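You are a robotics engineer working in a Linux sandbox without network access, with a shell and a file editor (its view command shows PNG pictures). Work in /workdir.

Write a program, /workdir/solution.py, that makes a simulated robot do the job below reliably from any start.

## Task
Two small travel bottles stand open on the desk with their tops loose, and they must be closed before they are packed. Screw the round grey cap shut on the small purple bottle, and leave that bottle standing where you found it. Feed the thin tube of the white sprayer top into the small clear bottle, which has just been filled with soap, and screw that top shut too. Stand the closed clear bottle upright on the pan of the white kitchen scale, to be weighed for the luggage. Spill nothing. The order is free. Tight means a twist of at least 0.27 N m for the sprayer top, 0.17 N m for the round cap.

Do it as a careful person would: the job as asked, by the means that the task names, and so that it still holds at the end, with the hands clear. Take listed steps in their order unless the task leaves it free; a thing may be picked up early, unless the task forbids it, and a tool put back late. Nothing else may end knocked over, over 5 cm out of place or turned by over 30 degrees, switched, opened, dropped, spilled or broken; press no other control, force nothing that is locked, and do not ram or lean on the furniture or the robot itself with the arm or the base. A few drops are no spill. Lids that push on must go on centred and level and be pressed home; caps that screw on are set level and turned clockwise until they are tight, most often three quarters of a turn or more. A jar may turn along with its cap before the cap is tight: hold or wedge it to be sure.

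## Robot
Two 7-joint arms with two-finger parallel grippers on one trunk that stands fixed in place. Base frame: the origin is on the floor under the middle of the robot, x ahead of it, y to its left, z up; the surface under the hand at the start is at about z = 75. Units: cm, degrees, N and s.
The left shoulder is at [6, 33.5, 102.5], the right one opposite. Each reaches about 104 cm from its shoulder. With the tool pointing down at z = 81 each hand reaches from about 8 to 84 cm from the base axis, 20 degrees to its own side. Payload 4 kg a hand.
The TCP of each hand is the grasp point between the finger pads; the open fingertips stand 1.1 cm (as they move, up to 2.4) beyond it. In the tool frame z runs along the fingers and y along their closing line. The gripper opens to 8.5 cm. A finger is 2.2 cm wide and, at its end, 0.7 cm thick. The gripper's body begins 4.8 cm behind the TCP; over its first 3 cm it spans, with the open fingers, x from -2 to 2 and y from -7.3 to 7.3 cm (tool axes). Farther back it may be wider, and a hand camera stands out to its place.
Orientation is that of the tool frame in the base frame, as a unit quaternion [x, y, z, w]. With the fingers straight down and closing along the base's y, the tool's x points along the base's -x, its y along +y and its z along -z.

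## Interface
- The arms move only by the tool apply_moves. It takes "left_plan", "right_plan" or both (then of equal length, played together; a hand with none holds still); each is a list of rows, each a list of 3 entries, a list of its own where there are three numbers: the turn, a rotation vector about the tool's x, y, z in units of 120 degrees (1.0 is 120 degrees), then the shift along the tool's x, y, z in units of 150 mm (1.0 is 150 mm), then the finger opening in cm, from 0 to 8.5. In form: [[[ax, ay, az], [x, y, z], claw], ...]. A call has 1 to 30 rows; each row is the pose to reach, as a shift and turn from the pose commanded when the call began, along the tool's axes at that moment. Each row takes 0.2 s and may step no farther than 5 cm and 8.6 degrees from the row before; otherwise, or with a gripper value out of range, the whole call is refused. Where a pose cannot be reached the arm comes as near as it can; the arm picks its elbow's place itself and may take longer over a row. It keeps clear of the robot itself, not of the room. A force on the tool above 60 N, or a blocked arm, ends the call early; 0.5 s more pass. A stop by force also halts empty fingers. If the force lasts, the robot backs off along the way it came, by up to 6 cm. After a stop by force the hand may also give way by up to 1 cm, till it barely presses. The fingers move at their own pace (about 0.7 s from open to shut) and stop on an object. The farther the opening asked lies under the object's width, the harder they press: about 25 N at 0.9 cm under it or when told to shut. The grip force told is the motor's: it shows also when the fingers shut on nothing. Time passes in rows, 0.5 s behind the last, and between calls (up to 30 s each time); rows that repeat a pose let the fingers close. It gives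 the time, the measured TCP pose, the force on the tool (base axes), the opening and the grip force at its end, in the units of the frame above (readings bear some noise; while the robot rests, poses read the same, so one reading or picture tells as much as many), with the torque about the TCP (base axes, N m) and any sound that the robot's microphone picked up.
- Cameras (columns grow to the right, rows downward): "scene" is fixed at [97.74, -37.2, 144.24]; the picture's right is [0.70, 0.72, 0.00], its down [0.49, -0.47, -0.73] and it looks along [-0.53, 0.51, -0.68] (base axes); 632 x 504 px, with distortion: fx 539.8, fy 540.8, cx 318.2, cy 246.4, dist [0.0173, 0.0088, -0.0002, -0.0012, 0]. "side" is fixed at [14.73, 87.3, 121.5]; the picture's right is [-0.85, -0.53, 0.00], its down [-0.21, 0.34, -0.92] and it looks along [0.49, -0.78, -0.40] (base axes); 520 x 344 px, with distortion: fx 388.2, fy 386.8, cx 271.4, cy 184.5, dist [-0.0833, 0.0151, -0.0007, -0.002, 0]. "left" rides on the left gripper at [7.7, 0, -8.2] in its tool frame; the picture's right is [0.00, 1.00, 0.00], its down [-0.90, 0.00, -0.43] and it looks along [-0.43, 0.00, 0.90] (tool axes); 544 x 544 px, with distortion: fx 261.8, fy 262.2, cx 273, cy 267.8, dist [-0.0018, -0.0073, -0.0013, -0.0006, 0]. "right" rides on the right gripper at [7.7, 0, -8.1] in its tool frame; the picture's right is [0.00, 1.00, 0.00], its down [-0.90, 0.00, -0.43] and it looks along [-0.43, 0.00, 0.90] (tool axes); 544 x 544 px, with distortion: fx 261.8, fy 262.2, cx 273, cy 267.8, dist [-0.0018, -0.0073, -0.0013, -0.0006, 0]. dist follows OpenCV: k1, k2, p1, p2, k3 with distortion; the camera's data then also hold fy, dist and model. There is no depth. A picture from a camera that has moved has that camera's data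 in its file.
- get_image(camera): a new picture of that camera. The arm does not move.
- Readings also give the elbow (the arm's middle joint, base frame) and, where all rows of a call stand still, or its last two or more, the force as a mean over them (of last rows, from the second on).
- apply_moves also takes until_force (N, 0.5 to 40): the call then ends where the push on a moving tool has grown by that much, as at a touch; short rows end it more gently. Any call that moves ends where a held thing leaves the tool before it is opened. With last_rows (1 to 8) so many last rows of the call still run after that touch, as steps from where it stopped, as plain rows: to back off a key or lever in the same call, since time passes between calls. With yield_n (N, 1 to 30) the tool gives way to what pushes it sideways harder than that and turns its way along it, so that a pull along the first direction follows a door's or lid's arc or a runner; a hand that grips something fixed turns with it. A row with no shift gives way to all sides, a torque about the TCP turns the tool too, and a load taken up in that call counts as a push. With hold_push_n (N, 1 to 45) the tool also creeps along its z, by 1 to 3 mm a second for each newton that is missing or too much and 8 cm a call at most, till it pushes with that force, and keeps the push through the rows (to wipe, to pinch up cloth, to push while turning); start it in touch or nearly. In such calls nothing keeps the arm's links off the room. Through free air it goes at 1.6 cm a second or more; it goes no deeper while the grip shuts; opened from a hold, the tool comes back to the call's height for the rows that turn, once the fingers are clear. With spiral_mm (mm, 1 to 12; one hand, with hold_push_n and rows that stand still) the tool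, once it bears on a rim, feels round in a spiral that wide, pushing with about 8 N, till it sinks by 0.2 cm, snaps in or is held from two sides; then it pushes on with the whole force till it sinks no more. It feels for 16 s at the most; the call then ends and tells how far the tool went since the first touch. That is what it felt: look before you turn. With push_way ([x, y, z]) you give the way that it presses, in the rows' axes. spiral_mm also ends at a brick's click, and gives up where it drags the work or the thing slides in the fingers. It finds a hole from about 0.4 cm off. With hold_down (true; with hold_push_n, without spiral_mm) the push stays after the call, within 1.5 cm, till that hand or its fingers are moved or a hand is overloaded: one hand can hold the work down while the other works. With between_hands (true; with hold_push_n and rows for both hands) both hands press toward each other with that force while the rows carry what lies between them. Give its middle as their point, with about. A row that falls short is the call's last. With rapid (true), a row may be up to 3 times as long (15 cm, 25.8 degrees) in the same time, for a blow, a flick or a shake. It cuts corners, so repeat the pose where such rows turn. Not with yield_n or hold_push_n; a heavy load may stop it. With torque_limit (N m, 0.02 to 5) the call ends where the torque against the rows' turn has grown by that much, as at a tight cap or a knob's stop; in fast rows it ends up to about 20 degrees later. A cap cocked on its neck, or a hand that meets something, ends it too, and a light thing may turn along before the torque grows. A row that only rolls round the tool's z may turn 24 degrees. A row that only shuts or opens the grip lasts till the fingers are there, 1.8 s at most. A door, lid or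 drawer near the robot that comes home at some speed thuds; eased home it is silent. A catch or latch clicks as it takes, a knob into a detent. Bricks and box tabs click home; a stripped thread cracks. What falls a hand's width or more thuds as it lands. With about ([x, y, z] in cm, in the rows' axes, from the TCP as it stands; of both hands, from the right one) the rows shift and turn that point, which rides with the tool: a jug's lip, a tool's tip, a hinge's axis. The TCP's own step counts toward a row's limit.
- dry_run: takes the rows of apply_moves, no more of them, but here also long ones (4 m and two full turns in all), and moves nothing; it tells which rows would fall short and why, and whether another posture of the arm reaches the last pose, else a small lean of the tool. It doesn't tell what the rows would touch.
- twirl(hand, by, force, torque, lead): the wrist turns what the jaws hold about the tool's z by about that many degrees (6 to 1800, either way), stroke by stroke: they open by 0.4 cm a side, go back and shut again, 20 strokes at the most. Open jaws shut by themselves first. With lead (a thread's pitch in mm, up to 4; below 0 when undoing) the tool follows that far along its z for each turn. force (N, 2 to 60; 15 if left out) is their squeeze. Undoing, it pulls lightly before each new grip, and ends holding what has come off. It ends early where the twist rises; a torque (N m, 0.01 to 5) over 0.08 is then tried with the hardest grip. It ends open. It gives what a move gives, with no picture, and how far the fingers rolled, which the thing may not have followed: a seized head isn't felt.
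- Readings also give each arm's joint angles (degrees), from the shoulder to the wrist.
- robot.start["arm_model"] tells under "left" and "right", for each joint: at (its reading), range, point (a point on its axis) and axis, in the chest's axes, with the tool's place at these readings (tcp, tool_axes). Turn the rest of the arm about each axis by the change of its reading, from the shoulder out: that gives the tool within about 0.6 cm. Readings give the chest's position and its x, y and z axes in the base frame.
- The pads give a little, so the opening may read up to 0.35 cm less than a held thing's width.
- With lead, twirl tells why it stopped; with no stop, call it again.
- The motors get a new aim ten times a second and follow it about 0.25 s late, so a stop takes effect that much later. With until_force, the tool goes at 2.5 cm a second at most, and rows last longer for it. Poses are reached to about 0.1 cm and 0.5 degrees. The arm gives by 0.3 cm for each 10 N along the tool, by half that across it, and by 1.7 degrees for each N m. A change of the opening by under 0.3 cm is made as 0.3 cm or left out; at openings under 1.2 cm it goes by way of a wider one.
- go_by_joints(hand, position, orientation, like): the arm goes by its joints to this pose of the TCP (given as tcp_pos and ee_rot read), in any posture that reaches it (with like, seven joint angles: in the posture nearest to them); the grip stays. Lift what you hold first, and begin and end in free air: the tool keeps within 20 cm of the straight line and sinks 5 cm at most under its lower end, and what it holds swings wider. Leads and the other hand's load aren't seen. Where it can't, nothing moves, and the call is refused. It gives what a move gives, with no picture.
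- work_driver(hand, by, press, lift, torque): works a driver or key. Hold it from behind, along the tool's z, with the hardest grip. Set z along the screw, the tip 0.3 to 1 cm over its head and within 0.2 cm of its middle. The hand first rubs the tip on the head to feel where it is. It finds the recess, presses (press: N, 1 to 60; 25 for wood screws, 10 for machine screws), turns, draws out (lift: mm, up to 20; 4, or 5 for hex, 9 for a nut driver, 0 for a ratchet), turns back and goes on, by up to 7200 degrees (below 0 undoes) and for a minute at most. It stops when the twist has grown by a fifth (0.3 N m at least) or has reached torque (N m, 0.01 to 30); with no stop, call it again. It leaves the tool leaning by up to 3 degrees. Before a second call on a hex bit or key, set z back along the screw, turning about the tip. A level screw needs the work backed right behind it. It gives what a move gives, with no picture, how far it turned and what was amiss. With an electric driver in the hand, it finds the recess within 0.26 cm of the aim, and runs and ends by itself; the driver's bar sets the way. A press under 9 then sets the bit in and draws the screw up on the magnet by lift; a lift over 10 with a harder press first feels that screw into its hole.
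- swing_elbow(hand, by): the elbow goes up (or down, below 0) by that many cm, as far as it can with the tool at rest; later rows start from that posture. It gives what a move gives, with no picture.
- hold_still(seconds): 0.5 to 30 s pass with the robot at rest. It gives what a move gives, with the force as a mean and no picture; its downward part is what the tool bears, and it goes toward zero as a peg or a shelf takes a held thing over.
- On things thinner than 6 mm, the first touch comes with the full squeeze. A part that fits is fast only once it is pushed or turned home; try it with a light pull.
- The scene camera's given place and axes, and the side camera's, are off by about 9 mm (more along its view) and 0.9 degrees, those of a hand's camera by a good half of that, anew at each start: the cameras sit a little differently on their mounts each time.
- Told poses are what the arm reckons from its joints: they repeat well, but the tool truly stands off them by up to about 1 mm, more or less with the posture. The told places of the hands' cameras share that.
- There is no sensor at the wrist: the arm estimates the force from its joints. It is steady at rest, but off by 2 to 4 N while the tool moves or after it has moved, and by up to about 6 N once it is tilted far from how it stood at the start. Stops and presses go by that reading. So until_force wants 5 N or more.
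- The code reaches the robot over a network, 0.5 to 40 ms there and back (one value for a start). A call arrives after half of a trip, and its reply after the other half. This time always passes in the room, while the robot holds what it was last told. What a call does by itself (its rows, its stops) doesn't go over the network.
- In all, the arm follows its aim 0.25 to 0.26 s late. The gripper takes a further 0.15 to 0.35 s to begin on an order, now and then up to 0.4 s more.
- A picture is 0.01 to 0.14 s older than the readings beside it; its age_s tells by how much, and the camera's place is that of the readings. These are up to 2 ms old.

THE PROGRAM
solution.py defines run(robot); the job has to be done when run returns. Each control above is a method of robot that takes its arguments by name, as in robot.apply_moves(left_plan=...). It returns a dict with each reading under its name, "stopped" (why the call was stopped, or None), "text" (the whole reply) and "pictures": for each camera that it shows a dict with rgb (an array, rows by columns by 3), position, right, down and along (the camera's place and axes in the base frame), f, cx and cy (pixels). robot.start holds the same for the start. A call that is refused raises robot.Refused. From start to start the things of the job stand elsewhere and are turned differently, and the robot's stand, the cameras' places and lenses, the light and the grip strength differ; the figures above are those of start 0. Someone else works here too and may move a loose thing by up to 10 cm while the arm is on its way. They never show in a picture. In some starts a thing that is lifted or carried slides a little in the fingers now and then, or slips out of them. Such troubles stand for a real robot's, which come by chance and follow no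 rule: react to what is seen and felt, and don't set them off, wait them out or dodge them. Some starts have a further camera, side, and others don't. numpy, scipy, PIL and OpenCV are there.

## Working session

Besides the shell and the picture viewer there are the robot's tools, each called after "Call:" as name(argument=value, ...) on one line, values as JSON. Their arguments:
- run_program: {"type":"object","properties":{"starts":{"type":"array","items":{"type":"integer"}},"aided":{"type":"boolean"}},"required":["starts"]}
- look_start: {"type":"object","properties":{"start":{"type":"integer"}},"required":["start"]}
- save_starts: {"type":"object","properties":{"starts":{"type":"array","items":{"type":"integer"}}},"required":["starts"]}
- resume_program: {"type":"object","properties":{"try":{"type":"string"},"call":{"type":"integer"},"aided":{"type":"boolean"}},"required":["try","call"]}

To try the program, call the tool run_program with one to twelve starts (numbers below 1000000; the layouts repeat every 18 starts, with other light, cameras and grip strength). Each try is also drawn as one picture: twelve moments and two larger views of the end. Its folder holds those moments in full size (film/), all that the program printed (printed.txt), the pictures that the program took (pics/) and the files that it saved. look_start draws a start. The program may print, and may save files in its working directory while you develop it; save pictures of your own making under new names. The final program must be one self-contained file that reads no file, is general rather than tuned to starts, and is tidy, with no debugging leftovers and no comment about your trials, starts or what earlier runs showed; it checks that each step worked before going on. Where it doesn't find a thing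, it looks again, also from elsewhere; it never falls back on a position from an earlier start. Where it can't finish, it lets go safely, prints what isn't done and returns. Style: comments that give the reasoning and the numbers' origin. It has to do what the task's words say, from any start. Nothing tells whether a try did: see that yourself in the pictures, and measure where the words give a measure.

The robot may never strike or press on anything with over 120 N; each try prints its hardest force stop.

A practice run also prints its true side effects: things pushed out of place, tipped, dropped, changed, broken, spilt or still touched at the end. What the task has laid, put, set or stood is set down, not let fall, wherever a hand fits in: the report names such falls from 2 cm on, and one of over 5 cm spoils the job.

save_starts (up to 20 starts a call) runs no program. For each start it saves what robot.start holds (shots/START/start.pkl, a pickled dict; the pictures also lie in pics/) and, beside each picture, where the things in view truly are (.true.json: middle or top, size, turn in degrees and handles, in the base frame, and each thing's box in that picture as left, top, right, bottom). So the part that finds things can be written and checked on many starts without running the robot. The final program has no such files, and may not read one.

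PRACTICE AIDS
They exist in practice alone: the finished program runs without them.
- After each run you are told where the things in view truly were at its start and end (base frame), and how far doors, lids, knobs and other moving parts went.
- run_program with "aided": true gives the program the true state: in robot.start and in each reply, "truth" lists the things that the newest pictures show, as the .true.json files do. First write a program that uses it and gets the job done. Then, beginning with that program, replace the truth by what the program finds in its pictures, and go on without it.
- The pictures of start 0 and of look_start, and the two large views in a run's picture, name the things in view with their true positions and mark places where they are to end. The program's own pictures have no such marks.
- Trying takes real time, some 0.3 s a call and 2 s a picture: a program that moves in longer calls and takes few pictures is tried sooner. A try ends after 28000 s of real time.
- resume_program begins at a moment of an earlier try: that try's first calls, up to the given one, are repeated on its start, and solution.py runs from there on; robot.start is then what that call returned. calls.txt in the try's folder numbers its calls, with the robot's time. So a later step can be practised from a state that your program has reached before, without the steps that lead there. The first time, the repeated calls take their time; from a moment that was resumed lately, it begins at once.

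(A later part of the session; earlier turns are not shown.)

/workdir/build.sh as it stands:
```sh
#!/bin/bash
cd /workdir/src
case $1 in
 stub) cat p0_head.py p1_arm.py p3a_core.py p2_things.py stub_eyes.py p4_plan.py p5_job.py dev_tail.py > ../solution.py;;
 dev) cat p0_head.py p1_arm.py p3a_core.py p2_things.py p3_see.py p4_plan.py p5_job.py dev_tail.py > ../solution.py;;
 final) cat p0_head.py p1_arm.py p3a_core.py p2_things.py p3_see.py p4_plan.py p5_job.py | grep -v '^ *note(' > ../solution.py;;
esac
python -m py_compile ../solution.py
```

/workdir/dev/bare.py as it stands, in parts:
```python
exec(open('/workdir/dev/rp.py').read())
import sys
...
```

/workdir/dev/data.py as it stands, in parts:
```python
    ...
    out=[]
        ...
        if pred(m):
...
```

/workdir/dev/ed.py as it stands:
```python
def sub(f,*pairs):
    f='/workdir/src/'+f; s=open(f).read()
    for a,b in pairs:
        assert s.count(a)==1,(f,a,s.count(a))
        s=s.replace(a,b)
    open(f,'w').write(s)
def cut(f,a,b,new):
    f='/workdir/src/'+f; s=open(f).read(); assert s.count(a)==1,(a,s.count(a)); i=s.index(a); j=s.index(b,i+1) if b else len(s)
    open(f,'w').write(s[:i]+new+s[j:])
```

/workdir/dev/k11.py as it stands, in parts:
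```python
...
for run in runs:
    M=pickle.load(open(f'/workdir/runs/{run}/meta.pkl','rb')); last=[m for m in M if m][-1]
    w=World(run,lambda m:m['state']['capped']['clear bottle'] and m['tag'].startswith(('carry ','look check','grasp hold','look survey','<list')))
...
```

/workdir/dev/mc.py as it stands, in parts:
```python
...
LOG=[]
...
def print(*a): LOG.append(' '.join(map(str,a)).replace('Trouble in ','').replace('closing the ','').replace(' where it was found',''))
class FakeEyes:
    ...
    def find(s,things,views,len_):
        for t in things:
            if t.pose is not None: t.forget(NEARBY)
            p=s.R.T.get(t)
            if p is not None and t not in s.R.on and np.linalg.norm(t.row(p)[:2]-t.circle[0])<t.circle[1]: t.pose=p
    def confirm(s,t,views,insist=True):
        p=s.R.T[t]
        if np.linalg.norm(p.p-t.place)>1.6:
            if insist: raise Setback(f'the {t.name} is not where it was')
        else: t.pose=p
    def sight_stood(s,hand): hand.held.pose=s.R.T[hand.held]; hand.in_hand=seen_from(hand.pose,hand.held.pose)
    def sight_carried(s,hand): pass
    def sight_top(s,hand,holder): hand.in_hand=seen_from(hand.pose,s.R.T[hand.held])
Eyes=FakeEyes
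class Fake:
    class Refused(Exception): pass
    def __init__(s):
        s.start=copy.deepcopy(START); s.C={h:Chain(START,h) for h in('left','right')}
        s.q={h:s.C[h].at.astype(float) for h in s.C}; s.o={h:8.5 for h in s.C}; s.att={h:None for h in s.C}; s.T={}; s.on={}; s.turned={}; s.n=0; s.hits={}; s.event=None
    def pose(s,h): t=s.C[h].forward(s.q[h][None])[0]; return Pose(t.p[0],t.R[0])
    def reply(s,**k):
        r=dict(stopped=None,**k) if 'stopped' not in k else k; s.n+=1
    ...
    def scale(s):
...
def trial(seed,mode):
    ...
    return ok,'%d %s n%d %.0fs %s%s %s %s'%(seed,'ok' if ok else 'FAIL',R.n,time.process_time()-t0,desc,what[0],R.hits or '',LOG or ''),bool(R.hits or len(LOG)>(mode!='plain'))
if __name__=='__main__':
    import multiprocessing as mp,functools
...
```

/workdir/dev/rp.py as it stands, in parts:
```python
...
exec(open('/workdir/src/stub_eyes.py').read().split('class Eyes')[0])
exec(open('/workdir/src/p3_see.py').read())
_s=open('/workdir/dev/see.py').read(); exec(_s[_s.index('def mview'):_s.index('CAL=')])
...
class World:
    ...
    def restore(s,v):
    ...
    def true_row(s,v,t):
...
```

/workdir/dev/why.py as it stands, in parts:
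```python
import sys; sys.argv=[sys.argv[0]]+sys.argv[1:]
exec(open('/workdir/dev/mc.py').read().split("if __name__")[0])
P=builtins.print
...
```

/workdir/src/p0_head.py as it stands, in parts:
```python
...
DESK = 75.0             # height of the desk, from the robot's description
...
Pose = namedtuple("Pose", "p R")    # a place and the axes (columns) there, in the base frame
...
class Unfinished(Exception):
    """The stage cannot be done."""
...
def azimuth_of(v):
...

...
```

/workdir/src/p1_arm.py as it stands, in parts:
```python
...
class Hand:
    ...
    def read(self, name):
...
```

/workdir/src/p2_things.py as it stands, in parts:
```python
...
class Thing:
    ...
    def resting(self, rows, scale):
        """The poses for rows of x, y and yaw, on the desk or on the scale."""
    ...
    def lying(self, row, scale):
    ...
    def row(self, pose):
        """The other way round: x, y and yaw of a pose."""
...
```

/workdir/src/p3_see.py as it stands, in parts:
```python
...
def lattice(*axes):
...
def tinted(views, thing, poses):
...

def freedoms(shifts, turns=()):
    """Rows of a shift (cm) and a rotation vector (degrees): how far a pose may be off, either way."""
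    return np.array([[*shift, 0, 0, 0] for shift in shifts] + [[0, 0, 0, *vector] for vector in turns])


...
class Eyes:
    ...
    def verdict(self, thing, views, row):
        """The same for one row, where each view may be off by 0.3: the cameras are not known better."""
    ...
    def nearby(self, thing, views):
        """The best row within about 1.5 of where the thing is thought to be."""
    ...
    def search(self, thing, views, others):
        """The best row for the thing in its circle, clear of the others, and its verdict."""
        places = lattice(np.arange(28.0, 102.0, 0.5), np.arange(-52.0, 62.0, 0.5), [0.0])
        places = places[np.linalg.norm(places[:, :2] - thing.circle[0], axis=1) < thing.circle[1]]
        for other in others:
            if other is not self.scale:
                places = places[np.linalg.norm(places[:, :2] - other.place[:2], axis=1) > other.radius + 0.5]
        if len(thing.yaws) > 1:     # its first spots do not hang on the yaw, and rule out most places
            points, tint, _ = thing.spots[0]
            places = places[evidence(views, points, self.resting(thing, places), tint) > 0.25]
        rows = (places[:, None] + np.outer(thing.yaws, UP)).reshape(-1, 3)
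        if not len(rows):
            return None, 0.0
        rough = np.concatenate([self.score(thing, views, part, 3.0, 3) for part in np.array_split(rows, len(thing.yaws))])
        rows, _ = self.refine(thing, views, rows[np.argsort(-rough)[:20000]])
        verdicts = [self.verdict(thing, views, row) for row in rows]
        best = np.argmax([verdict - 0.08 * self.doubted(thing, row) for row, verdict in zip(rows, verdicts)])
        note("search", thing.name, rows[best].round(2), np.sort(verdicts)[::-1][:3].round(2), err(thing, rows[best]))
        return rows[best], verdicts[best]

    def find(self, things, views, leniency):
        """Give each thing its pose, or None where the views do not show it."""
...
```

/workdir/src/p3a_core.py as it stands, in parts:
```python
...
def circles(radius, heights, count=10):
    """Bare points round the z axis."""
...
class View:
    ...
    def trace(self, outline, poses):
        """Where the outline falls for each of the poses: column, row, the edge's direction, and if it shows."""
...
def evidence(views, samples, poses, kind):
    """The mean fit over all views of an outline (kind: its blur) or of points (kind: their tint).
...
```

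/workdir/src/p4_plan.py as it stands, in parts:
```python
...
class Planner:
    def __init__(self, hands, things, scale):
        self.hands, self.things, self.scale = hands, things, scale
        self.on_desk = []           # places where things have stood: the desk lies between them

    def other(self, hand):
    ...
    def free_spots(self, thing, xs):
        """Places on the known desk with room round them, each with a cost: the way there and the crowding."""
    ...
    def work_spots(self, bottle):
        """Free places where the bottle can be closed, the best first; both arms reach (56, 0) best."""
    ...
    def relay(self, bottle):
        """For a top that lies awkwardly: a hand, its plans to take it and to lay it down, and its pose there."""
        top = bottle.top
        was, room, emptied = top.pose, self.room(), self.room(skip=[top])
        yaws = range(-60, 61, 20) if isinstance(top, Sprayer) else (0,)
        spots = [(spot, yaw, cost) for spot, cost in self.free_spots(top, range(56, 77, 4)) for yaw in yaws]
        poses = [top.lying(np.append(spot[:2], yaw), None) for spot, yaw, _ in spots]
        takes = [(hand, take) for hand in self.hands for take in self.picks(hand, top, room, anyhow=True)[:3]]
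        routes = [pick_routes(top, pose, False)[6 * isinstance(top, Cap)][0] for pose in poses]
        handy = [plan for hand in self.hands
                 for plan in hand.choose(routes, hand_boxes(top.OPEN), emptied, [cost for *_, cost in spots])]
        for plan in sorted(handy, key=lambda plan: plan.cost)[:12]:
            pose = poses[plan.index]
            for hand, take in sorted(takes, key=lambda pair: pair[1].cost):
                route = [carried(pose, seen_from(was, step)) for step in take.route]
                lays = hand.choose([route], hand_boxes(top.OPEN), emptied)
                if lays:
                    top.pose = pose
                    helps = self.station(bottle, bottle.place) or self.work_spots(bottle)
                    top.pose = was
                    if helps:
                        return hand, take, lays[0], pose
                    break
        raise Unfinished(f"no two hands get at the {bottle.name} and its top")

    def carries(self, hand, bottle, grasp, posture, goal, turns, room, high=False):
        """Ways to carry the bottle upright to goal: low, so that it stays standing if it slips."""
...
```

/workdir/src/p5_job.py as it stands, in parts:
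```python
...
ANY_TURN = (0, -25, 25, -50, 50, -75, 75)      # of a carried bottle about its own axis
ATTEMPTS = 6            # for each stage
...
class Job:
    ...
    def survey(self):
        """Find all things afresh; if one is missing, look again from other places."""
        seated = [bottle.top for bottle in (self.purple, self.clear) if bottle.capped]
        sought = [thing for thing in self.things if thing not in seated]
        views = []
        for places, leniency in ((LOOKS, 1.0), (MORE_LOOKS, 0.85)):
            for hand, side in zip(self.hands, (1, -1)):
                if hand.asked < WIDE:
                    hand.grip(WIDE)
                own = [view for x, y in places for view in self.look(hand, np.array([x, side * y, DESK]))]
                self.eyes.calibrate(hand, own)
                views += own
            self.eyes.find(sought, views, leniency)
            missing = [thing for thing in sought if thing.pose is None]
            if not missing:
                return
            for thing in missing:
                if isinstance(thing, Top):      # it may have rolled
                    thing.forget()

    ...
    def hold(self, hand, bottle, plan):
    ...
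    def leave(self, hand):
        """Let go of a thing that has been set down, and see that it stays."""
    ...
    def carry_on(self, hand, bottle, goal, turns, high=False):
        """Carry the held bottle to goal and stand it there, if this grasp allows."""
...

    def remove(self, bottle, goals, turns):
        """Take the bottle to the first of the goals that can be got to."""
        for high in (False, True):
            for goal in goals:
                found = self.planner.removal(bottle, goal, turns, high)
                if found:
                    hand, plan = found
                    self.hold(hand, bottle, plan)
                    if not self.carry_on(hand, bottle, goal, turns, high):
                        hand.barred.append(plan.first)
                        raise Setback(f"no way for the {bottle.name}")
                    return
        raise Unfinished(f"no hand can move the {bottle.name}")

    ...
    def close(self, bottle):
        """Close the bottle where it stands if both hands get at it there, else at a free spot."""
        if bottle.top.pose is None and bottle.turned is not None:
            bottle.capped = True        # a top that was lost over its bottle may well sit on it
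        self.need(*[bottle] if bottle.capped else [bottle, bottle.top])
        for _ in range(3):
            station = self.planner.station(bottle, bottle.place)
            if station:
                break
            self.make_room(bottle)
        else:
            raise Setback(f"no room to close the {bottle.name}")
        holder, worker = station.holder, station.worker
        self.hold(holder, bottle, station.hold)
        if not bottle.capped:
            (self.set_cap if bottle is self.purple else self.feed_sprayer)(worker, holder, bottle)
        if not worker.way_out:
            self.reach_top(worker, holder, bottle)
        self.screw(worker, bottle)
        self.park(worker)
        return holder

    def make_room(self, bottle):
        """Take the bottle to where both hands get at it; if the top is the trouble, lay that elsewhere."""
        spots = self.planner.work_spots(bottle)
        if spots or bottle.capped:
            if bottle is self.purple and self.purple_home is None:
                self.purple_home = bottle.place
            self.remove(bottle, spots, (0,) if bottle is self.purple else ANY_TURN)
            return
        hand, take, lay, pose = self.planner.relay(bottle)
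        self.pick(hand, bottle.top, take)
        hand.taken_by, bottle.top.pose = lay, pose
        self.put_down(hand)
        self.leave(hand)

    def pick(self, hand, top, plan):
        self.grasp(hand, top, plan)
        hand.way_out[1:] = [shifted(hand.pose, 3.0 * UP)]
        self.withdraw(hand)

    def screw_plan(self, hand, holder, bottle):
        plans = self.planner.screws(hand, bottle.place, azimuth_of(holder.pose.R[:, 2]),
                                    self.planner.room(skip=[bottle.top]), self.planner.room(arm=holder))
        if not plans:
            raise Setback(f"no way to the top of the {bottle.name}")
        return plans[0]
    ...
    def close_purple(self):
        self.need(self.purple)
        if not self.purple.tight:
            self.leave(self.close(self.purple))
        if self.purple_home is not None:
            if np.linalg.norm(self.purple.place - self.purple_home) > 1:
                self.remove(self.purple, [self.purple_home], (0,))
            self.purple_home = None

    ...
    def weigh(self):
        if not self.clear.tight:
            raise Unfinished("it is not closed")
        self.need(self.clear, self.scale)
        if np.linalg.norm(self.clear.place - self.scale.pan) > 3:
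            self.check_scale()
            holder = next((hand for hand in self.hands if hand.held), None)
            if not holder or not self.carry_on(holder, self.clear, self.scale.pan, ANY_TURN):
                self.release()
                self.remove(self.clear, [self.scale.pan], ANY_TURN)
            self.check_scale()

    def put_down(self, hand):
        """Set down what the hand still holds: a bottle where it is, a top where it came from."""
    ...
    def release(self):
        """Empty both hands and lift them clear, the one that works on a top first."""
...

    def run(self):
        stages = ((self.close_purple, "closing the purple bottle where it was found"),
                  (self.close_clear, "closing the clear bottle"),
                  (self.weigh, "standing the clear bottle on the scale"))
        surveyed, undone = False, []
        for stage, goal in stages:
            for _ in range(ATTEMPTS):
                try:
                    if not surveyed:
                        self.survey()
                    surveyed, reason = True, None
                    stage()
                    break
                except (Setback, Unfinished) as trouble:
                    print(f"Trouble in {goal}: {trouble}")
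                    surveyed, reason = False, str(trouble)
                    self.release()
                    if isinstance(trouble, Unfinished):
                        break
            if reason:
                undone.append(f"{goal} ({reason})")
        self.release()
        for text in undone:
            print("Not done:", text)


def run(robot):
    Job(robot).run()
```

View /workdir/dev/why.png

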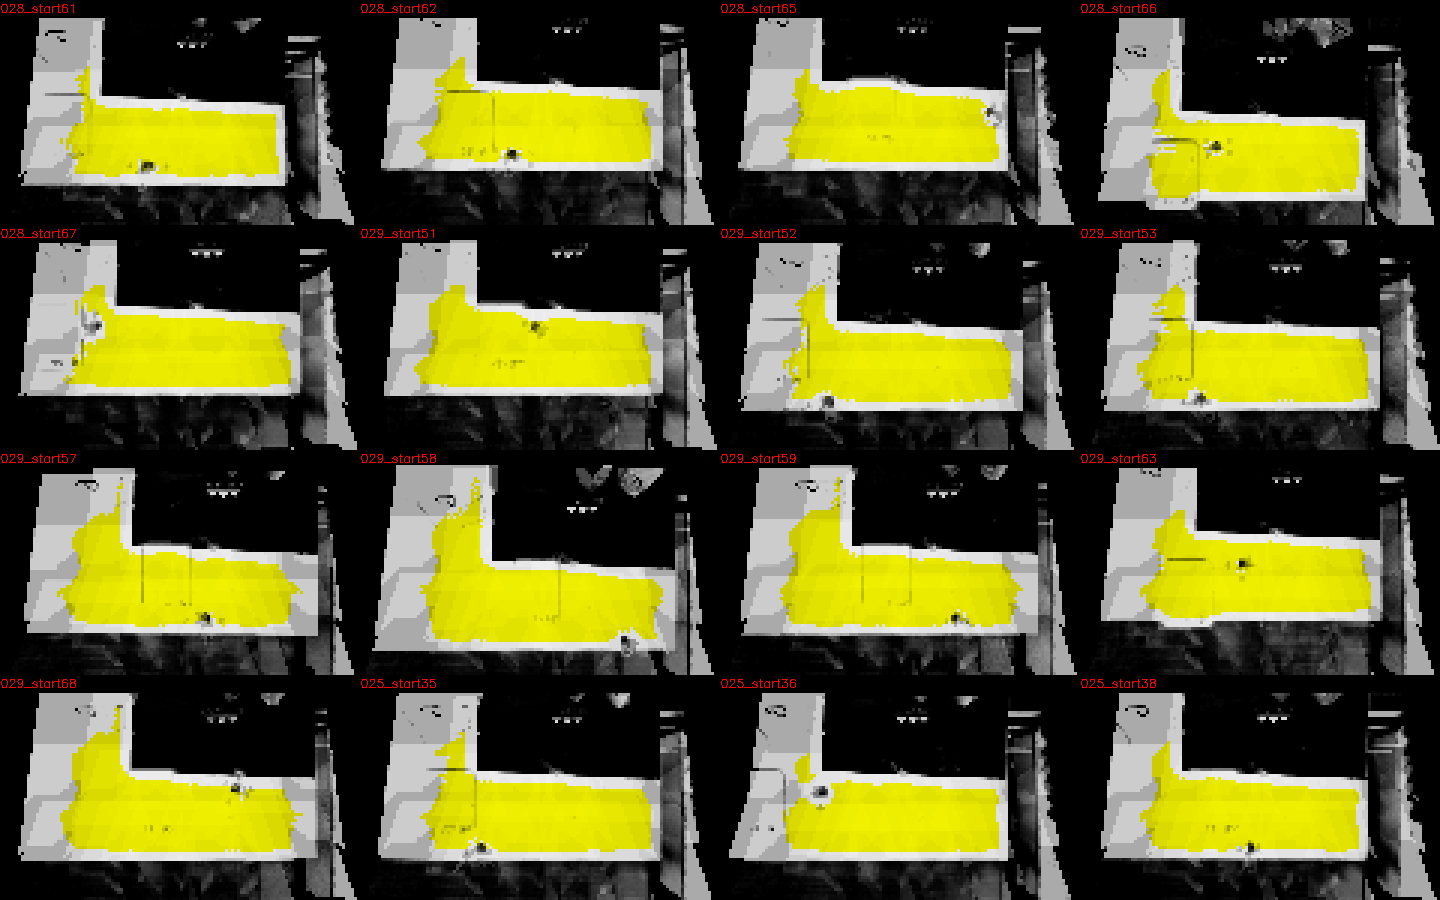

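```bash
cd /workdir; cp -r src src_old_v3; python - <<'EOF'
import sys; sys.path.insert(0,'/workdir/dev')
from ed import *
sub('p3_see.py',('''def freedoms(shifts''','''def bare_desk(views):
    """Those of the places within easy reach that show as white desk with a hand's width round them."""
    places = lattice(np.arange(44.0, 68.0, 4.0), np.arange(-32.0, 33.0, 4.0), [DESK])
    around = np.vstack([circles(6.0, [0], 16), circles(3.0, [0], 6)])
    return list(places[evidence(views, around, Pose(places, np.tile(np.eye(3), (len(places), 1, 1))), "pale") > 0.8])


def freedoms(shifts'''))
sub('p4_plan.py',('''# places where things have stood: the desk lies between them''','''# places seen bare, or where things have stood: the desk lies between them'''),
('''        """For a top that lies awkwardly: a hand, its plans to take it and to lay it down, and its pose there."""''',
'''        """For a top that lies awkwardly: a hand, its plans to take it and lay it down, and its pose there; or None."""'''),
('''                    break
        raise Unfinished(f"no two hands get at the {bottle.name} and its top")
''','''                    break
        return None

    def far_spots(self, bottle, place):
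        """Free places for a bottle that must be out of the way of that place, the best first."""
        spots = [(cost - min(np.linalg.norm(spot - place), 25) / 3, *spot)
                 for spot, cost in self.free_spots(bottle, range(44, 72, 4))]
        return [np.array(spot) for _, *spot in sorted(spots)[:6]]
'''))
cut('p5_job.py','        for _ in range(3):\n            station = self.planner.station','        holder, worker = station.holder','''        station, moves = self.planner.station(bottle, bottle.place), 0
        while not station:
            if moves == 4:
                raise Unfinished(f"no two hands get at the {bottle.name} and its top")
            self.make_room(bottle)
            station, moves = self.planner.station(bottle, bottle.place), moves + 1
''')
cut('p5_job.py','    def make_room(self','    def pick(self','''    def make_room(self, bottle):
        """Take the bottle to where both hands get at it. If its top is the trouble, lay that
        elsewhere; if no hand gets at the top, set aside the bottle that stands nearest to it."""
        spots = self.planner.work_spots(bottle)
        if spots or bottle.capped:
            self.set_aside(bottle, spots)
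            return
        top, relay = bottle.top, self.planner.relay(bottle)
        if relay:
            hand, take, lay, pose = relay
            self.pick(hand, top, take)
            hand.taken_by, top.pose = lay, pose
            self.put_down(hand)
            self.leave(hand)
        else:
            bottles = [other for other in (self.purple, self.clear) if other.pose is not None]
            nearest = min(bottles, key=lambda other: np.linalg.norm(other.place - top.place))
            self.set_aside(nearest, self.planner.far_spots(nearest, top.place))

    def set_aside(self, bottle, spots):
        """The purple bottle has to go back as it stood, so it is not turned."""
        self.remove(bottle, spots, (0,) if bottle is self.purple else ANY_TURN)

''')
sub('p5_job.py',('''            self.eyes.find(sought, views, leniency)
''','''            self.planner.on_desk += bare_desk(views)
            self.eyes.find(sought, views, leniency)
'''),
('''                    self.hold(hand, bottle, plan)
                    if not self.carry_on(''','''                    self.hold(hand, bottle, plan)
                    if bottle is self.purple and self.purple_home is None:
                        self.purple_home = bottle.place
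                    if not self.carry_on('''),
('''    def remove(self, bottle, goals, turns):
        """Take the bottle to the first of the goals that can be got to."""
''','''    def remove(self, bottle, goals):
        """Take the bottle to the first of the goals that can be got to."""
        turns = (0,) if bottle is self.purple else ANY_TURN     # the purple one is to end as it stood
'''),
('''    def set_aside(self, bottle, spots):
        """The purple bottle has to go back as it stood, so it is not turned."""
        self.remove(bottle, spots, (0,) if bottle is self.purple else ANY_TURN)

''',''),('self.set_aside(bottle, spots)','self.remove(bottle, spots)'),('self.set_aside(nearest,','self.remove(nearest,'),
('self.remove(self.purple, [self.purple_home], (0,))','self.remove(self.purple, [self.purple_home])'),
('self.remove(self.clear, [self.scale.pan], ANY_TURN)','self.remove(self.clear, [self.scale.pan])'))
cut('p5_job.py','    def run(self):','def run(robot)','''    def run(self):
        goals = {self.close_purple: "closing the purple bottle where it was found",
                 self.close_clear: "closing the clear bottle",
                 self.weigh: "standing the clear bottle on the scale"}
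        surveyed, reasons = False, {}
        # The purple bottle comes up twice: it may have been set aside, or have been hemmed in at first.
        for stage in [*goals, self.close_purple]:
            for _ in range(ATTEMPTS):
                try:
                    if not surveyed:
                        self.survey()
                    surveyed, reasons[stage] = True, None
                    stage()
                    break
                except (Setback, Unfinished) as trouble:
                    print(f"Trouble in {goals[stage]}: {trouble}")
                    surveyed, reasons[stage] = False, str(trouble)
                    self.release()
                    if isinstance(trouble, Unfinished):
                        break
        self.release()
        for stage, reason in reasons.items():
            if reason:
                print(f"Not done: {goals[stage]} ({reason})")


''')
EOF
python - <<'EOF'
s=open('/workdir/dev/mc.py').read()
s=s.replace("Eyes=FakeEyes","Eyes=FakeEyes\nOFF=np.zeros(3)\ndef bare_desk(views):\n    P=lattice(np.arange(44.0, 68.0, 4.0), np.arange(-32.0, 33.0, 4.0), [DESK]); Q=P-OFF\n    return list(P[(Q[:,0]>44.5)&(Q[:,0]<64)&(Q[:,1]>-33)])\nNG=np.random.default_rng(0)\ndef noisy(t,p,scale,e):\n    return t.lying(t.row(p)+NG.normal(size=3)*[e,e,e*.5*t.yaw_per_cm],None if isinstance(t,Scale) else scale)")
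s=s.replace("<t.circle[1]: t.pose=p","<t.circle[1]: t.pose=noisy(t,p,s.scale,.15)").replace("        else: t.pose=p\n","        else: t.pose=noisy(t,p,s.scale,.07)\n")
s=s.replace("; T=R.T\n","; T=R.T; OFF[:]=off; NG.bit_generator.state=np.random.default_rng(seed).bit_generator.state\n")
open('/workdir/dev/mc.py','w').write(s)
EOF
grep -n "def cut" -A6 dev/ed.py; python dev/mc.py plain ,0,30,43,78,87,107,118,12 | cut -c1-400
```

```text
7:def cut(f,a,b,new):
8-    f='/workdir/src/'+f; s=open(f).read(); assert s.count(a)==1,(a,s.count(a)); i=s.index(a); j=s.index(b,i+1) if b else len(s)
9-    open(f,'w').write(s[:i]+new+s[j:])
0 ok n154 17s ki[53  1] pu[46 18] cl[89 -1] sp[72 -6] ro[ 57 -12]  
30 ok n157 10s ki[44 -2] pu[ 57 -19] cl[ 66 -15] sp[ 62 -10] ro[ 47 -17]  
43 ok n148 10s ki[40  0] pu[47 -8] cl[76 13] sp[68 -6] ro[ 52 -12]  
78 ok n165 14s ki[54 19] pu[ 66 -11] cl[ 83 -10] sp[72 -6] ro[ 57 -12]  
87 ok n139 8s ki[49  6] pu[53 -7] cl[72 -4] sp[68 -6] ro[ 52 -12]  
107 ok n157 8s ki[44 18] pu[54 -3] cl[65 -9] sp[62 -6] ro[ 47 -12]  
118 ok n135 11s ki[49 15] pu[46  4] cl[70  7] sp[68  0] ro[52 -7]  
12 ok n141 6s ki[49  1] pu[ 45 -17] cl[73 -4] sp[ 68 -10] ro[ 52 -17] {('r', 'purple bottle'): 33} 
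8 of 8
```

```bash
cd /workdir; ./build.sh dev; (nohup sh -c 'python dev/mc.py move 0 150 > dev/mc_move.txt 2>&1; python dev/mc.py drop 0 150 > dev/mc_drop.txt 2>&1; python dev/mc.py plain 120 320 > dev/mc_plain.txt 2>&1' >/dev/null 2>&1 &)
```

```text
(no output)
```

Call:
run_program(starts=[64], aided=true)

```text
start 64: the program ran to its end; ended at 415 s after 174 calls; force stops 0; side effects: none; picture: runs/031_start64/film.png
truly, at the start (base frame, cm): cooling lotion bottle middle [58.1, -31.5, 78.7], turned 142.0 degrees; travel spray bottle middle [78.5, -7.6, 78.9], turned 138.0 degrees; kitchen scale pan top [59.8, 10.8, 76.8], turned -90.0 degrees; kitchen scale tare button middle [49.4, 5.3, 76.9], slid to -0.0 (shut 0.0, open 0.2); kitchen scale middle [58.0, 10.8, 75.9], turned -90.0 degrees; round cap middle [52.0, -12.0, 76.5], turned -90.0 degrees; sprayer top middle [69.1, -3.3, 76.6], turned -24.0 degrees; sprayer button middle [66.5, -7.2, 76.1], slid to -0.0 (shut 0.0, open 0.4); clear sprayer hood middle [66.5, -7.1, 76.1], turned -24.0 degrees; right desk drawer middle [59.0, -5.3, 64.9], slid to 0.0 (shut 0.0, open 35.0)
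truly, at the end (base frame, cm): cooling lotion bottle middle [58.0, -31.4, 78.7], turned 137.0 degrees; travel spray bottle middle [59.7, 10.7, 80.7], turned 144.0 degrees; kitchen scale pan top [59.8, 10.8, 76.8], turned -90.0 degrees; kitchen scale tare button middle [49.4, 5.3, 76.9], slid to -0.0 (shut 0.0, open 0.2); clear sprayer hood middle [59.7, 10.7, 86.1], turned -28.0 degrees; sprayer button middle [59.7, 10.7, 86.3], slid to -0.0 (shut 0.0, open 0.4); sprayer top middle [59.7, 10.7, 81.6], turned -28.0 degrees; kitchen scale middle [58.0, 10.8, 75.9], turned -90.0 degrees; round cap middle [58.0, -31.4, 82.9], turned -175.0 degrees; right desk drawer middle [59.0, -5.3, 64.9], slid to 0.0 (shut 0.0, open 35.0); crumpled tissue middle [82.2, 26.9, 75.7], its own corners [[75.5, 28.2, 76.0], [80.8, 20.4, 75.8], [88.8, 24.9, 75.6], [85.3, 33.6, 75.5]], 74% lying open
truly, parts that move: kitchen scale tare button slides from 0 (shut) to 2 (open) mm: -0 at the start, -0 to -0 on the way, -0 at the end; sprayer button slides from 0 (shut) to 4 (open) mm: -0 at the start, -0 to -0 on the way, -0 at the end; right desk drawer slides from 0 (shut) to 350 (open) mm: 0 at the start, 0 to 0 on the way, 0 at the end; laptop lid turns from 0 (shut) to 135 (open) degrees: -0 at the start, -0 to -0 on the way, -0 at the end; hand soap pump slides from 0 (shut) to 13 (open) mm: -0 at the start, -0 to -0 on the way, -0 at the end
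```

```bash
cd /workdir; grep -E "search|confirm|top |short|floor|stood|carried" runs/031_start64/log.txt | cut -c1-110 | head -42; ls runs/030_start64/pics | sort -n | sed -n 13,40p | tr '\n' ' '; sed -n 26,50p runs/030_start64/calls.txt | tr '\n' ';'
```

```text
search kitchen scale [ 4.943e+01  5.390e+00 -4.000e-02] [1.21 0.76 0.74] err [0.03 0.09]
search purple bottle [ 58.37 -31.29   0.  ] [1.09 1.09 1.09] err [0.27 0.21]
search clear bottle [78.54 -7.45  0.  ] [0.77 0.76 0.75] err [0.04 0.15]
search sprayer top [67.6  -5.58 56.16] [0.9  0.89 0.55] err [ 0.04 -0.04] 0
search round cap [ 51.94 -11.94   0.  ] [1.34 1.34 1.31] err [-0.06  0.06]
confirm purple bottle 0.94 [-0.17 -0.15  0.  ] err [0.1  0.06]
confirm purple bottle 1.09 [ 0.03 -0.05  0.  ] err [0.13 0.01]
confirm purple bottle 0.77 [-0.   -0.01  0.  ] err [ 0.13 -0.  ]
stood 0.63 err [ 0.04 -0.05]
confirm round cap 1.04 [ 0.02 -0.06  0.  ] err [-0.04 -0.01]
confirm round cap 1.16 [-0.01 -0.01  0.  ] err [-0.05 -0.01]
confirm round cap 0.98 [-0.04  0.    0.  ] err [-0.09 -0.01]
top 0.73 [-0.02  0.04 -0.6 ] [-0.04  0.01  1.  ] err [ 0.    0.04 -0.13] tip [-0.25  0.14]
top 0.48 [-0.07 -0.14  0.14] [ 0.02 -0.01  1.  ] err [-0.14  0.22 -0.27] tip [-0.04  0.13]
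short [0. 0. 0.] -0.13
confirm purple bottle 0.55 [-0.42  0.5   0.  ] err [-0.28  0.45]
confirm clear bottle 0.88 [ 0.08 -0.03  0.  ] err [0.12 0.12]
confirm clear bottle 0.78 [-0.02 -0.02  0.  ] err [0.1 0.1]
confirm clear bottle 0.63 [ 0.01 -0.03  0.  ] err [0.1  0.08]
stood 0.62 err [0.11 0.02]
carried 0.57 [0.03 0.   0.1 ] [-0.03  0.    1.  ]
floor -0.04329261564861042
confirm clear bottle 0.76 [0.03 0.11 0.  ] err [0.23 0.11]
confirm clear bottle 0.57 [0. 0. 0.] err [0.24 0.11]
confirm clear bottle 0.59 [-0.05 -0.03  0.  ] err [0.18 0.09]
confirm clear bottle 0.71 [-0.   -0.04  0.  ] err [0.18 0.05]
stood 0.47 err [0.2  0.07]
confirm sprayer top 0.78 [-0.05 -0.07 -0.09] err [-0.01 -0.11] 0
confirm sprayer top 0.94 [-0.06 -0.07 -0.08] err [-0.07 -0.18] 0
confirm sprayer top 0.91 [0.01 0.03 0.17] err [-0.07 -0.15] 0
top 0.63 [ 0.1  -0.17 -0.17] [ 0.    0.02 -1.  ] err [ 0.04 -0.12  0.18] tip [ 0.07 -0.05]
top 0.72 [0.08 0.05 0.07] [ 0.  0. -1.] err [ 0.04 -0.15  0.11] tip [ 0.05 -0.08]
short [0. 0. 0.] 0.04
confirm kitchen scale 1.11 [-0.01 -0.04 -0.42] err [0.02 0.05]
carried 0.37 [-0.17 -0.    0.04] [ 0.02 -0.    1.  ]
floor -0.08457834850705126
confirm clear bottle 0.54 [-0.03  0.12  0.  ] err [0.19 0.14]
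confirm kitchen scale 1.15 [0.01 0.13 1.05] err [0.04 0.18]
015_left.json 015_left.png 017_left.json 017_left.png 019_left.json 019_left.png 022_left.json 022_left.png 029_right.json 029_right.png 032_right.json 032_right.png 035_right.json 035_right.png 037_right.json 037_right.png 039_right.json 039_right.png 042_right.json 042_right.png 051_left.json 051_left.png 053_left.json 053_left.png 055_left.json 055_left.png 057_left.json 057_left.png 26 51.7 s get_image;27 54.2 s go_by_joints;28 54.2 s get_image;29 55.6 s go_by_joints;30 55.6 s get_image;31 57.7 s go_by_joints;32 57.7 s get_image;33 87.8 s apply_moves;34 90.8 s go_by_joints;35 93.8 s go_by_joints;36 96.7 s go_by_joints;37 99.5 s go_by_joints;38 99.5 s get_image;39 100.9 s apply_moves;40 100.9 s get_image;41 102.1 s apply_moves;42 102.1 s get_image;43 103.7 s apply_moves;44 103.7 s get_image;45 105.2 s apply_moves;46 107.2 s go_by_joints;47 108.9 s go_by_joints;48 108.9 s get_image;49 110.5 s apply_moves;50 110.5 s get_image;
```

```bash
cd /workdir/dev; cat > lv.py <<'EOF'
exec(open('/workdir/dev/rp.py').read())
import sys,glob
ims=[]
for run in sorted(os.path.basename(p) for p in glob.glob('/workdir/runs/02[89]*')+glob.glob('/workdir/runs/031*')):
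    if not os.path.exists(f'/workdir/runs/{run}/meta.pkl'): continue
    w=World(run,lambda m:m['tag'].startswith('leave')); out=[]
    for v in w.views:
        w.restore(v); t=w.purple if 'purple' in v.tag else min((w.purple,w.clear),key=lambda b:np.linalg.norm(b.place-v.tool.p))
        t.tight=t.capped
        row=w.eyes.nearby(t,[v]); ver=w.eyes.verdict(t,[v],row); ti=tinted([v],t,w.eyes.resting(t,row[None]))[0]
        out.append('%s%s %.2f/%.2f e%.2f'%(t.name[:2],'+' if t.capped else '',ver,ti,np.linalg.norm((row-w.true_row(v,t))[:2])))
        if ver<t.STILL_THERE+.08 and len(ims)<8:
            im=v.rgb[:,:,::-1].copy(); u,vv,_,_,sh=v.trace(t.outline,w.eyes.resting(t,row[None]))
            im=cv2.resize(im,None,fx=2,fy=2)
            for a,b in zip(u[sh],vv[sh]): cv2.circle(im,(int(2*a+1),int(2*b+1)),1,(0,255,0),-1)
            c=np.clip([int(2*u.mean())-150,int(2*vv.mean())-150],0,1088-300); im=im[c[1]:c[1]+300,c[0]:c[0]+300].copy(); cv2.putText(im,run+out[-1],(0,12),0,.4,(0,0,255)); ims.append(im)
    print(run,*out,sep=' | ')
while len(ims)%4: ims.append(ims[0]*0)
cv2.imwrite('/workdir/dev/why.png',np.vstack([np.hstack(ims[i:i+4]) for i in range(0,len(ims),4)]))
EOF
python lv.py; cut -c1-330 mc_move.txt
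```

```text
028_start61 | pu+ 0.71/0.14 e0.24 | cl 0.79/0.18 e0.11 | cl+ 0.56/0.07 e0.22
028_start62 | pu+ 0.77/0.13 e0.18 | cl 0.90/0.19 e0.22 | cl+ 0.67/0.18 e0.17
028_start65 | pu+ 0.73/0.16 e0.10 | pu+ 0.32/0.23 e0.28 | cl 0.81/0.17 e0.14 | cl+ 0.76/0.15 e0.11
028_start66 | pu+ 0.67/0.25 e0.41 | cl 0.78/0.17 e0.12 | cl+ 0.62/0.18 e0.17
028_start67 | pu+ 0.80/0.21 e0.03 | cl 0.83/0.20 e0.10 | cl+ 0.78/0.20 e0.14
029_start51 | pu+ 0.93/0.19 e0.13 | cl 0.77/0.18 e0.01 | cl+ 0.68/0.15 e0.05
029_start52 | pu+ 0.84/0.14 e0.30 | cl 0.90/0.19 e0.15 | cl+ 0.61/0.18 e0.13
029_start53 | pu+ 0.64/0.19 e0.17 | cl 0.65/0.18 e0.20 | cl+ 0.60/0.14 e0.20
029_start57 | pu+ 0.82/0.18 e0.22 | cl+ 0.64/0.15 e0.26
029_start58 | pu+ 0.77/0.14 e0.27 | cl 0.84/0.18 e0.21 | cl+ 0.67/0.19 e0.18
029_start59 | pu+ 0.68/0.15 e0.34 | cl 0.90/0.20 e0.16 | cl+ 0.57/0.18 e0.16
029_start63 | pu+ 0.92/0.18 e0.23 | cl 0.82/0.20 e0.23 | cl+ 0.68/0.17 e0.29
029_start68 | pu+ 0.70/0.15 e0.10 | pu+ 0.95/0.22 e0.36 | cl 0.55/0.19 e0.02 | cl+ 0.62/0.20 e0.10
031_start64 | pu+ 0.55/0.25 e0.53 | cl 0.76/0.19 e0.26 | cl+ 0.54/0.18 e0.24
9 ok n190 17s ki[49 27] pu[60 17] cl[84 14] sp[68  0] ro[52 -7] sprayer top->[64.  1. 55.] {('l', 'sprayer top'): 68} ['clear bottle: the sprayer top is not where it was']
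12 ok n180 7s ki[49  1] pu[ 45 -17] cl[73 -4] sp[ 68 -10] ro[ 52 -17] sprayer top->[ 73. -18.  16.] {('r', 'purple bottle'): 33} ['clear bottle: the sprayer top is not where it was']
13 ok n164 13s ki[54 35] pu[ 52 -25] cl[89  4] sp[72  0] ro[57 -7] sprayer top->[82. -1. 39.] {('l', 'sprayer top'): 63} ['clear bottle: the sprayer top is not where it was']
17 ok n168 13s ki[49 25] pu[ 55 -16] cl[80 -3] sp[72  0] ro[57 -7] sprayer top->[66. -6. 23.] {('l', 'sprayer top'): 65} ['clear bottle: the sprayer top is not where it was']
44 ok n173 10s ki[53  9] pu[ 69 -29] cl[ 88 -24] sp[ 72 -10] ro[ 57 -17] kitchen scale->[47.  4.  0.] {('l', 'kitchen scale'): 82} ['standing the clear bottle on the scale: the kitchen scale is not where it was']
77 ok n198 10s ki[44 13] pu[44 -9] cl[70 12] sp[62  0] ro[47 -7] kitchen scale->[39.  9.  0.] {('r', 'kitchen scale'): 45} ['standing the clear bottle on the scale: the kitchen scale is not where it was']
84 ok n191 14s ki[49 32] pu[ 62 -15] cl[81  6] sp[68  0] ro[52 -7] round cap->[ 55. -12. -23.] {('l', 'round cap'): 27} ['purple bottle: the round cap is not where it was']
87 ok n193 12s ki[49  6] pu[53 -7] cl[72 -4] sp[68 -6] ro[ 52 -12] sprayer top->[ 65. -14.  60.] {('l', 'sprayer top'): 65} ['clear bottle: the sprayer top is not where it was']
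108 ok n180 7s ki[44  8] pu[ 44 -14] cl[78 -3] sp[62  0] ro[47 -7] kitchen scale->[38.  6.  0.] {('r', 'kitchen scale'): 87} ['standing the clear bottle on the scale: the kitchen scale is not where it was']
117 ok n171 10s ki[39 27] pu[45  3] cl[69  8] sp[62  0] ro[47 -7] purple bottle->[40.  2. 29.] {('r', 'purple bottle'): 26} ['purple bottle: the purple bottle is not where it was']
```

View /workdir/dev/why.png

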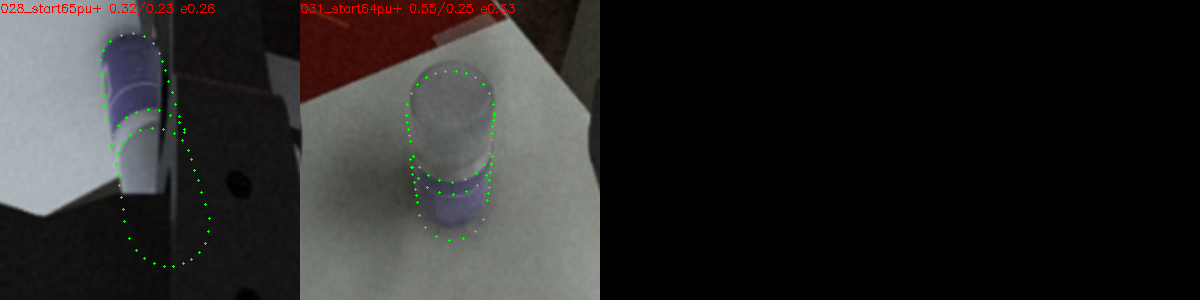

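```bash
cd /workdir; sleep 560; tail -n 6 dev/mc_move.txt | cut -c1-400; grep FAIL dev/mc_move.txt | cut -c1-500; cut -c1-450 dev/mc_drop.txt
```

```text
129 ok n181 17s ki[47 33] pu[62 15] cl[82 11] sp[68 -6] ro[ 52 -12] sprayer top->[65.  4. 32.] {('l', 'sprayer top'): 65} ['clear bottle: the sprayer top is not where it was']
132 ok n203 13s ki[54 22] pu[67 14] cl[84 -9] sp[ 72 -10] ro[ 57 -17] kitchen scale->[52. 32.  0.] {('l', 'kitchen scale'): 155} ['FALL clear bottle 1.8', 'standing the clear bottle on the scale: the clear bottle is not where it was']
134 ok n179 35s ki[54 25] pu[ 65 -10] cl[87 10] sp[72  0] ro[57 -7] sprayer top->[70.  4. 64.] {('l', 'sprayer top'): 26} ['clear bottle: the sprayer top is not where it was']
135 ok n179 11s ki[48 33] pu[ 65 -20] cl[72 11] sp[68 -6] ro[ 52 -12] sprayer top->[ 60. -10.  60.] {('l', 'sprayer top'): 27} ['clear bottle: the sprayer top is not where it was']
141 ok n229 21s ki[45 25] pu[55 -5] cl[74  1] sp[68  0] ro[52 -7] sprayer top->[61.  4. 23.] {('l', 'sprayer top'): 31} ['clear bottle: the sprayer top is not where it was']
150 of 150
1 FAIL n259 40s ki[49  4] pu[ 64 -15] cl[76  8] sp[68 -6] ro[ 52 -12] clear bottle->[53.  2. -0.]  ['clear bottle: the left hand was stopped: the thing left the tool', 'clear bottle: the clear bottle is not where it was', 'clear bottle: the clear bottle is not where it was', 'clear bottle: the clear bottle is not where it was', 'clear bottle: the clear bottle is not where it was', 'clear bottle: the clear bottle is not where it was', 'standing th
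6 FAIL n291 27s ki[49 13] pu[50 29] cl[79  2] sp[68 -6] ro[ 52 -12] round cap->[56. 10. 80.]  ['purple bottle: the left arm was stopped: the thing left the tool', 'purple bottle: no two hands get at the purple bottle and its top', 'purple bottle: no two hands get at the purple bottle and its top', 'Not done: purple bottle (no two hands get at the purple bottle and its top)']
7 ok n205 14s ki[54 28] pu[ 51 -15] cl[ 88 -26] sp[72 -6] ro[ 57 -12] sprayer top->[ 56.   4. -18.] {('l', 'sprayer top'): 94} ['clear bottle: the right arm was stopped: the thing left the tool']
12 ok n250 12s ki[49  1] pu[ 45 -17] cl[73 -4] sp[ 68 -10] ro[ 52 -17] sprayer top->[61. -7. 13.] {('r', 'purple bottle'): 33, ('r', 'round cap'): 203} ['clear bottle: the right arm was stopped: the thing left the tool', 'standing the clear bottle on the scale: no way for the clear bottle']
18 FAIL n531 26s ki[54 10] pu[48 28] cl[83  0] sp[72 -6] ro[ 57 -12] round cap->[59.  9. 80.]  ['purple bottle: the left arm was stopped: the thing left the tool', 'purple bottle: the round cap is not where it was', 'purple bottle: the round cap is not where it was', 'purple bottle: the round cap is not where it was', 'purple bottle: the round cap is not where it was', 'purple bottle: the round cap is not where it was', 'purple bottle: the round 
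24 ok n241 12s ki[49 16] pu[53 -3] cl[78  5] sp[ 68 -10] ro[ 52 -17] sprayer top->[  57.   -5. -110.] {('r', 'clear bottle'): 98} ['clear bottle: the sprayer top does not go on']
32 FAIL n172 12s ki[54  8] pu[59 -1] cl[ 89 -14] sp[ 72 -10] ro[ 57 -17] clear bottle->[  81.  -21. -102.] {('r', 'sprayer top'): 168} ['clear bottle: the right hand was stopped: the thing left the tool', 'standing the clear bottle on the scale: the right hand fell short of its goal', 'standing the clear bottle on the scale: no free way for the right arm', 'standing the clear bottle on the scale: no free way for the right arm', 'standing the clea
36 ok n216 9s ki[49 28] pu[51  4] cl[77 -9] sp[ 68 -10] ro[ 52 -17] sprayer top->[ 65. -12.  23.]  ['clear bottle: the right hand was stopped: the thing left the tool', 'standing the clear bottle on the scale: no free way for the right arm']
54 ok n198 8s ki[44 -3] pu[ 50 -34] cl[71 -4] sp[ 62 -10] ro[ 47 -17] sprayer top->[ 49. -17. 143.] {('l', 'sprayer top'): 90} ['clear bottle: the right arm was stopped: the thing left the tool']
55 ok n207 11s ki[54 12] pu[52  2] cl[86  8] sp[72  0] ro[57 -7] clear bottle->[ 86.   8. -58.] {('l', 'round cap'): 160} ['clear bottle: the left hand was stopped: the thing left the tool', 'standing the clear bottle on the scale: no way for the clear bottle']
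```

```bash
cd /workdir; cat > dev/tr.py <<'EOF'
import sys
exec(open('/workdir/dev/mc.py').read().split("if __name__")[0])
P=builtins.print; lo,hi=int(sys.argv[3]),int(sys.argv[4])
old=Fake.reply
def reply(s,**k):
    r=old(s,**k)
    if lo<=s.n<=hi:
        f=sys._getframe(1); names=[]; h=f.f_locals.get('h') or f.f_locals.get('hand')
        while f and len(names)<9: names.append(f.f_code.co_name); f=f.f_back
        p=s.pose(h); P(s.n,h[0],p.p.round(1),'az%.0f pi%.0f'%(azimuth_of(p.R[:,2]),-np.degrees(np.arcsin(p.R[2,2]))),s.q[h].round().astype(int),'%.1f'%s.o[h],*[n for n in names[1:] if n not in('call','play','hop','trial','run','<module>')][:5],len(LOG))
    return r
Fake.reply=reply
P(trial(int(sys.argv[2]),sys.argv[1])[1][:600])
EOF
python dev/tr.py drop 32 160 173; python dev/tr.py drop 55 154 165;  python dev/tr.py plain 12 30 35
```

```text
160 r [ 44.  -46.9  97. ] az0 pi70 [-27   7   0 118 -15  38  38] 3.7 travel park carry_on weigh 1
161 l [ 55.5 -15.3  78.5] az-60 pi22 [ 34  64   0 108  28 -61  -5] 6.6 grip let_go release weigh 1
162 l [ 53.1 -11.3  90.2] az-60 pi22 [ 31  45   0 120  34 -55  -9] 6.6 move withdraw let_go release weigh 1
163 r [ 44.  -46.9  97. ] az0 pi70 [-27   7   0 118 -15  38  38] 6.6 grip grasp hold remove weigh 1
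164 l [65.6 17.1 91.2] az-20 pi38 [ 11  32   0 119  18 -24   6] 6.6 travel park travel grasp hold 1
165 l [58.2 40.3 93.1] az8 pi55 [ -8  20   0 119   1   7  22] 6.6 travel park travel grasp hold 1
166 l [44.  46.9 97. ] az-0 pi70 [-27   7   0 118 -15  38  38] 6.6 travel park travel grasp hold 1
167 r [ 58.4 -24.9  94.3] az7 pi50 [ 10  19   0 123 -49  -3  34] 6.6 travel travel grasp hold remove 1
168 r [ 51.6 -14.8  90. ] az-15 pi40 [ 47  30   0 127 -83 -43  30] 6.6 travel travel grasp hold remove 1
169 r [ 53.6 -14.3  84.4] az-141 pi42 [  27   91   -4   -7 -160 -142   22] 6.6 move descend grasp hold remove 1
170 r [ 53.6 -14.3  84.4] az-141 pi42 [  27   91   -4   -7 -160 -142   22] 8.2 grip let_go release 2
171 r [ 51.6 -14.8  90. ] az-15 pi40 [  14  111   46 -126 -181 -158  118] 8.2 move withdraw let_go release 2
172 l [44.  46.9 97. ] az-0 pi70 [-27   7   0 118 -15  38  38] 8.5 grip survey 2
32 FAIL n172 13s ki[54  8] pu[59 -1] cl[ 89 -14] sp[ 72 -10] ro[ 57 -17] clear bottle->[  81.  -21. -102.] {('r', 'sprayer top'): 168} ['clear bottle: the right hand was stopped: the thing left the tool', 'standing the clear bottle on the scale: the right hand fell short of its goal', 'standing the clear bottle on the scale: no free way for the right arm', 'standing the clear bottle on the scale: no free way for the right arm', 'standing the clear bottle on the scale: no free way for the right arm', 'standing the clear bottle on the scale: no free way for the right arm', 'standing the clear bo
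154 r [ 58.8 -22.7  95.4] az19 pi73 [ 9 25  0 96 -4 43  9] 3.7 travel park carry_on weigh 1
155 r [ 44.  -46.9  97. ] az0 pi70 [-27   7   0 118 -15  38  38] 3.7 travel park carry_on weigh 1
156 l [59.1 -8.2 78.5] az10 pi22 [ 63  68   3  87 -85 -60  27] 6.6 grip let_go release weigh 1
157 l [54.5 -9.  90.2] az10 pi22 [ 67  53   0  93 -92 -64  37] 6.6 move withdraw let_go release weigh 1
158 l [54.5 -9.  90.2] az10 pi22 [ 67  53   0  93 -92 -64  37] 6.6 grip grasp hold remove weigh 1
159 l [ 56.  -10.3  90. ] az30 pi40 [  62   57    0   63 -127  -73   65] 6.6 travel travel grasp hold remove 1
160 l [56.6 -6.3 84.7] az-28 pi40 [ 40  43  -4 114 -28 -29  17] 6.6 move descend grasp hold remove 1
161 l [59.4 -7.6 79.6] az-28 pi40 [ 39  51  -5 108 -25 -32  16] 6.6 move descend grasp hold remove 1
162 l [59.2 -7.5 79.6] az-28 pi40 [ 39  51  -5 109 -25 -32  16] 6.6 move grasp hold remove weigh 1
163 l [59.2 -7.5 79.6] az-28 pi40 [ 39  51  -5 109 -25 -32  16] 2.9 grip grasp hold remove weigh 1
164 l [59.2 -7.5 79.6] az-28 pi40 [ 39  51  -5 109 -25 -32  16] 6.6 grip let_go release 2
165 l [ 56.  -10.3  90. ] az30 pi40 [  68   57   13   63 -137  -68   70] 6.6 move withdraw let_go release 2
55 ok n207 12s ki[54 12] pu[52  2] cl[86  8] sp[72  0] ro[57 -7] clear bottle->[ 86.   8. -58.] {('l', 'round cap'): 160} ['clear bottle: the left hand was stopped: the thing left the tool', 'standing the clear bottle on the scale: no way for the clear bottle']
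30 r [ 44.  -46.9  97. ] az0 pi70 [-27   7   0 118 -15  38  38] 5.4 grip grasp pick set_cap close 0
31 r [ 50.7 -33.   94.7] az28 pi80 [ -4  19   0 104  -7  48  69] 5.4 travel travel grasp pick set_cap 0
32 r [ 51.7 -17.   91.6] az63 pi90 [ 19  31   0  90   0  59 101] 5.4 travel travel grasp pick set_cap 0
33 r [ 52.  -17.   82.6] az18 pi90 [ 19  38   0  96   0  46 101] 5.4 move descend grasp pick set_cap 0
34 r [ 51.9 -16.9  78.6] az18 pi90 [ 19  42   0  97   0  40 101] 5.4 move descend grasp pick set_cap 0
35 r [ 52.1 -17.   78.6] az9 pi90 [ 19  42   0  97   0  40 101] 5.4 move grasp pick set_cap close 0
12 ok n141 6s ki[49  1] pu[ 45 -17] cl[73 -4] sp[ 68 -10] ro[ 52 -17] {('r', 'purple bottle'): 33} 
```

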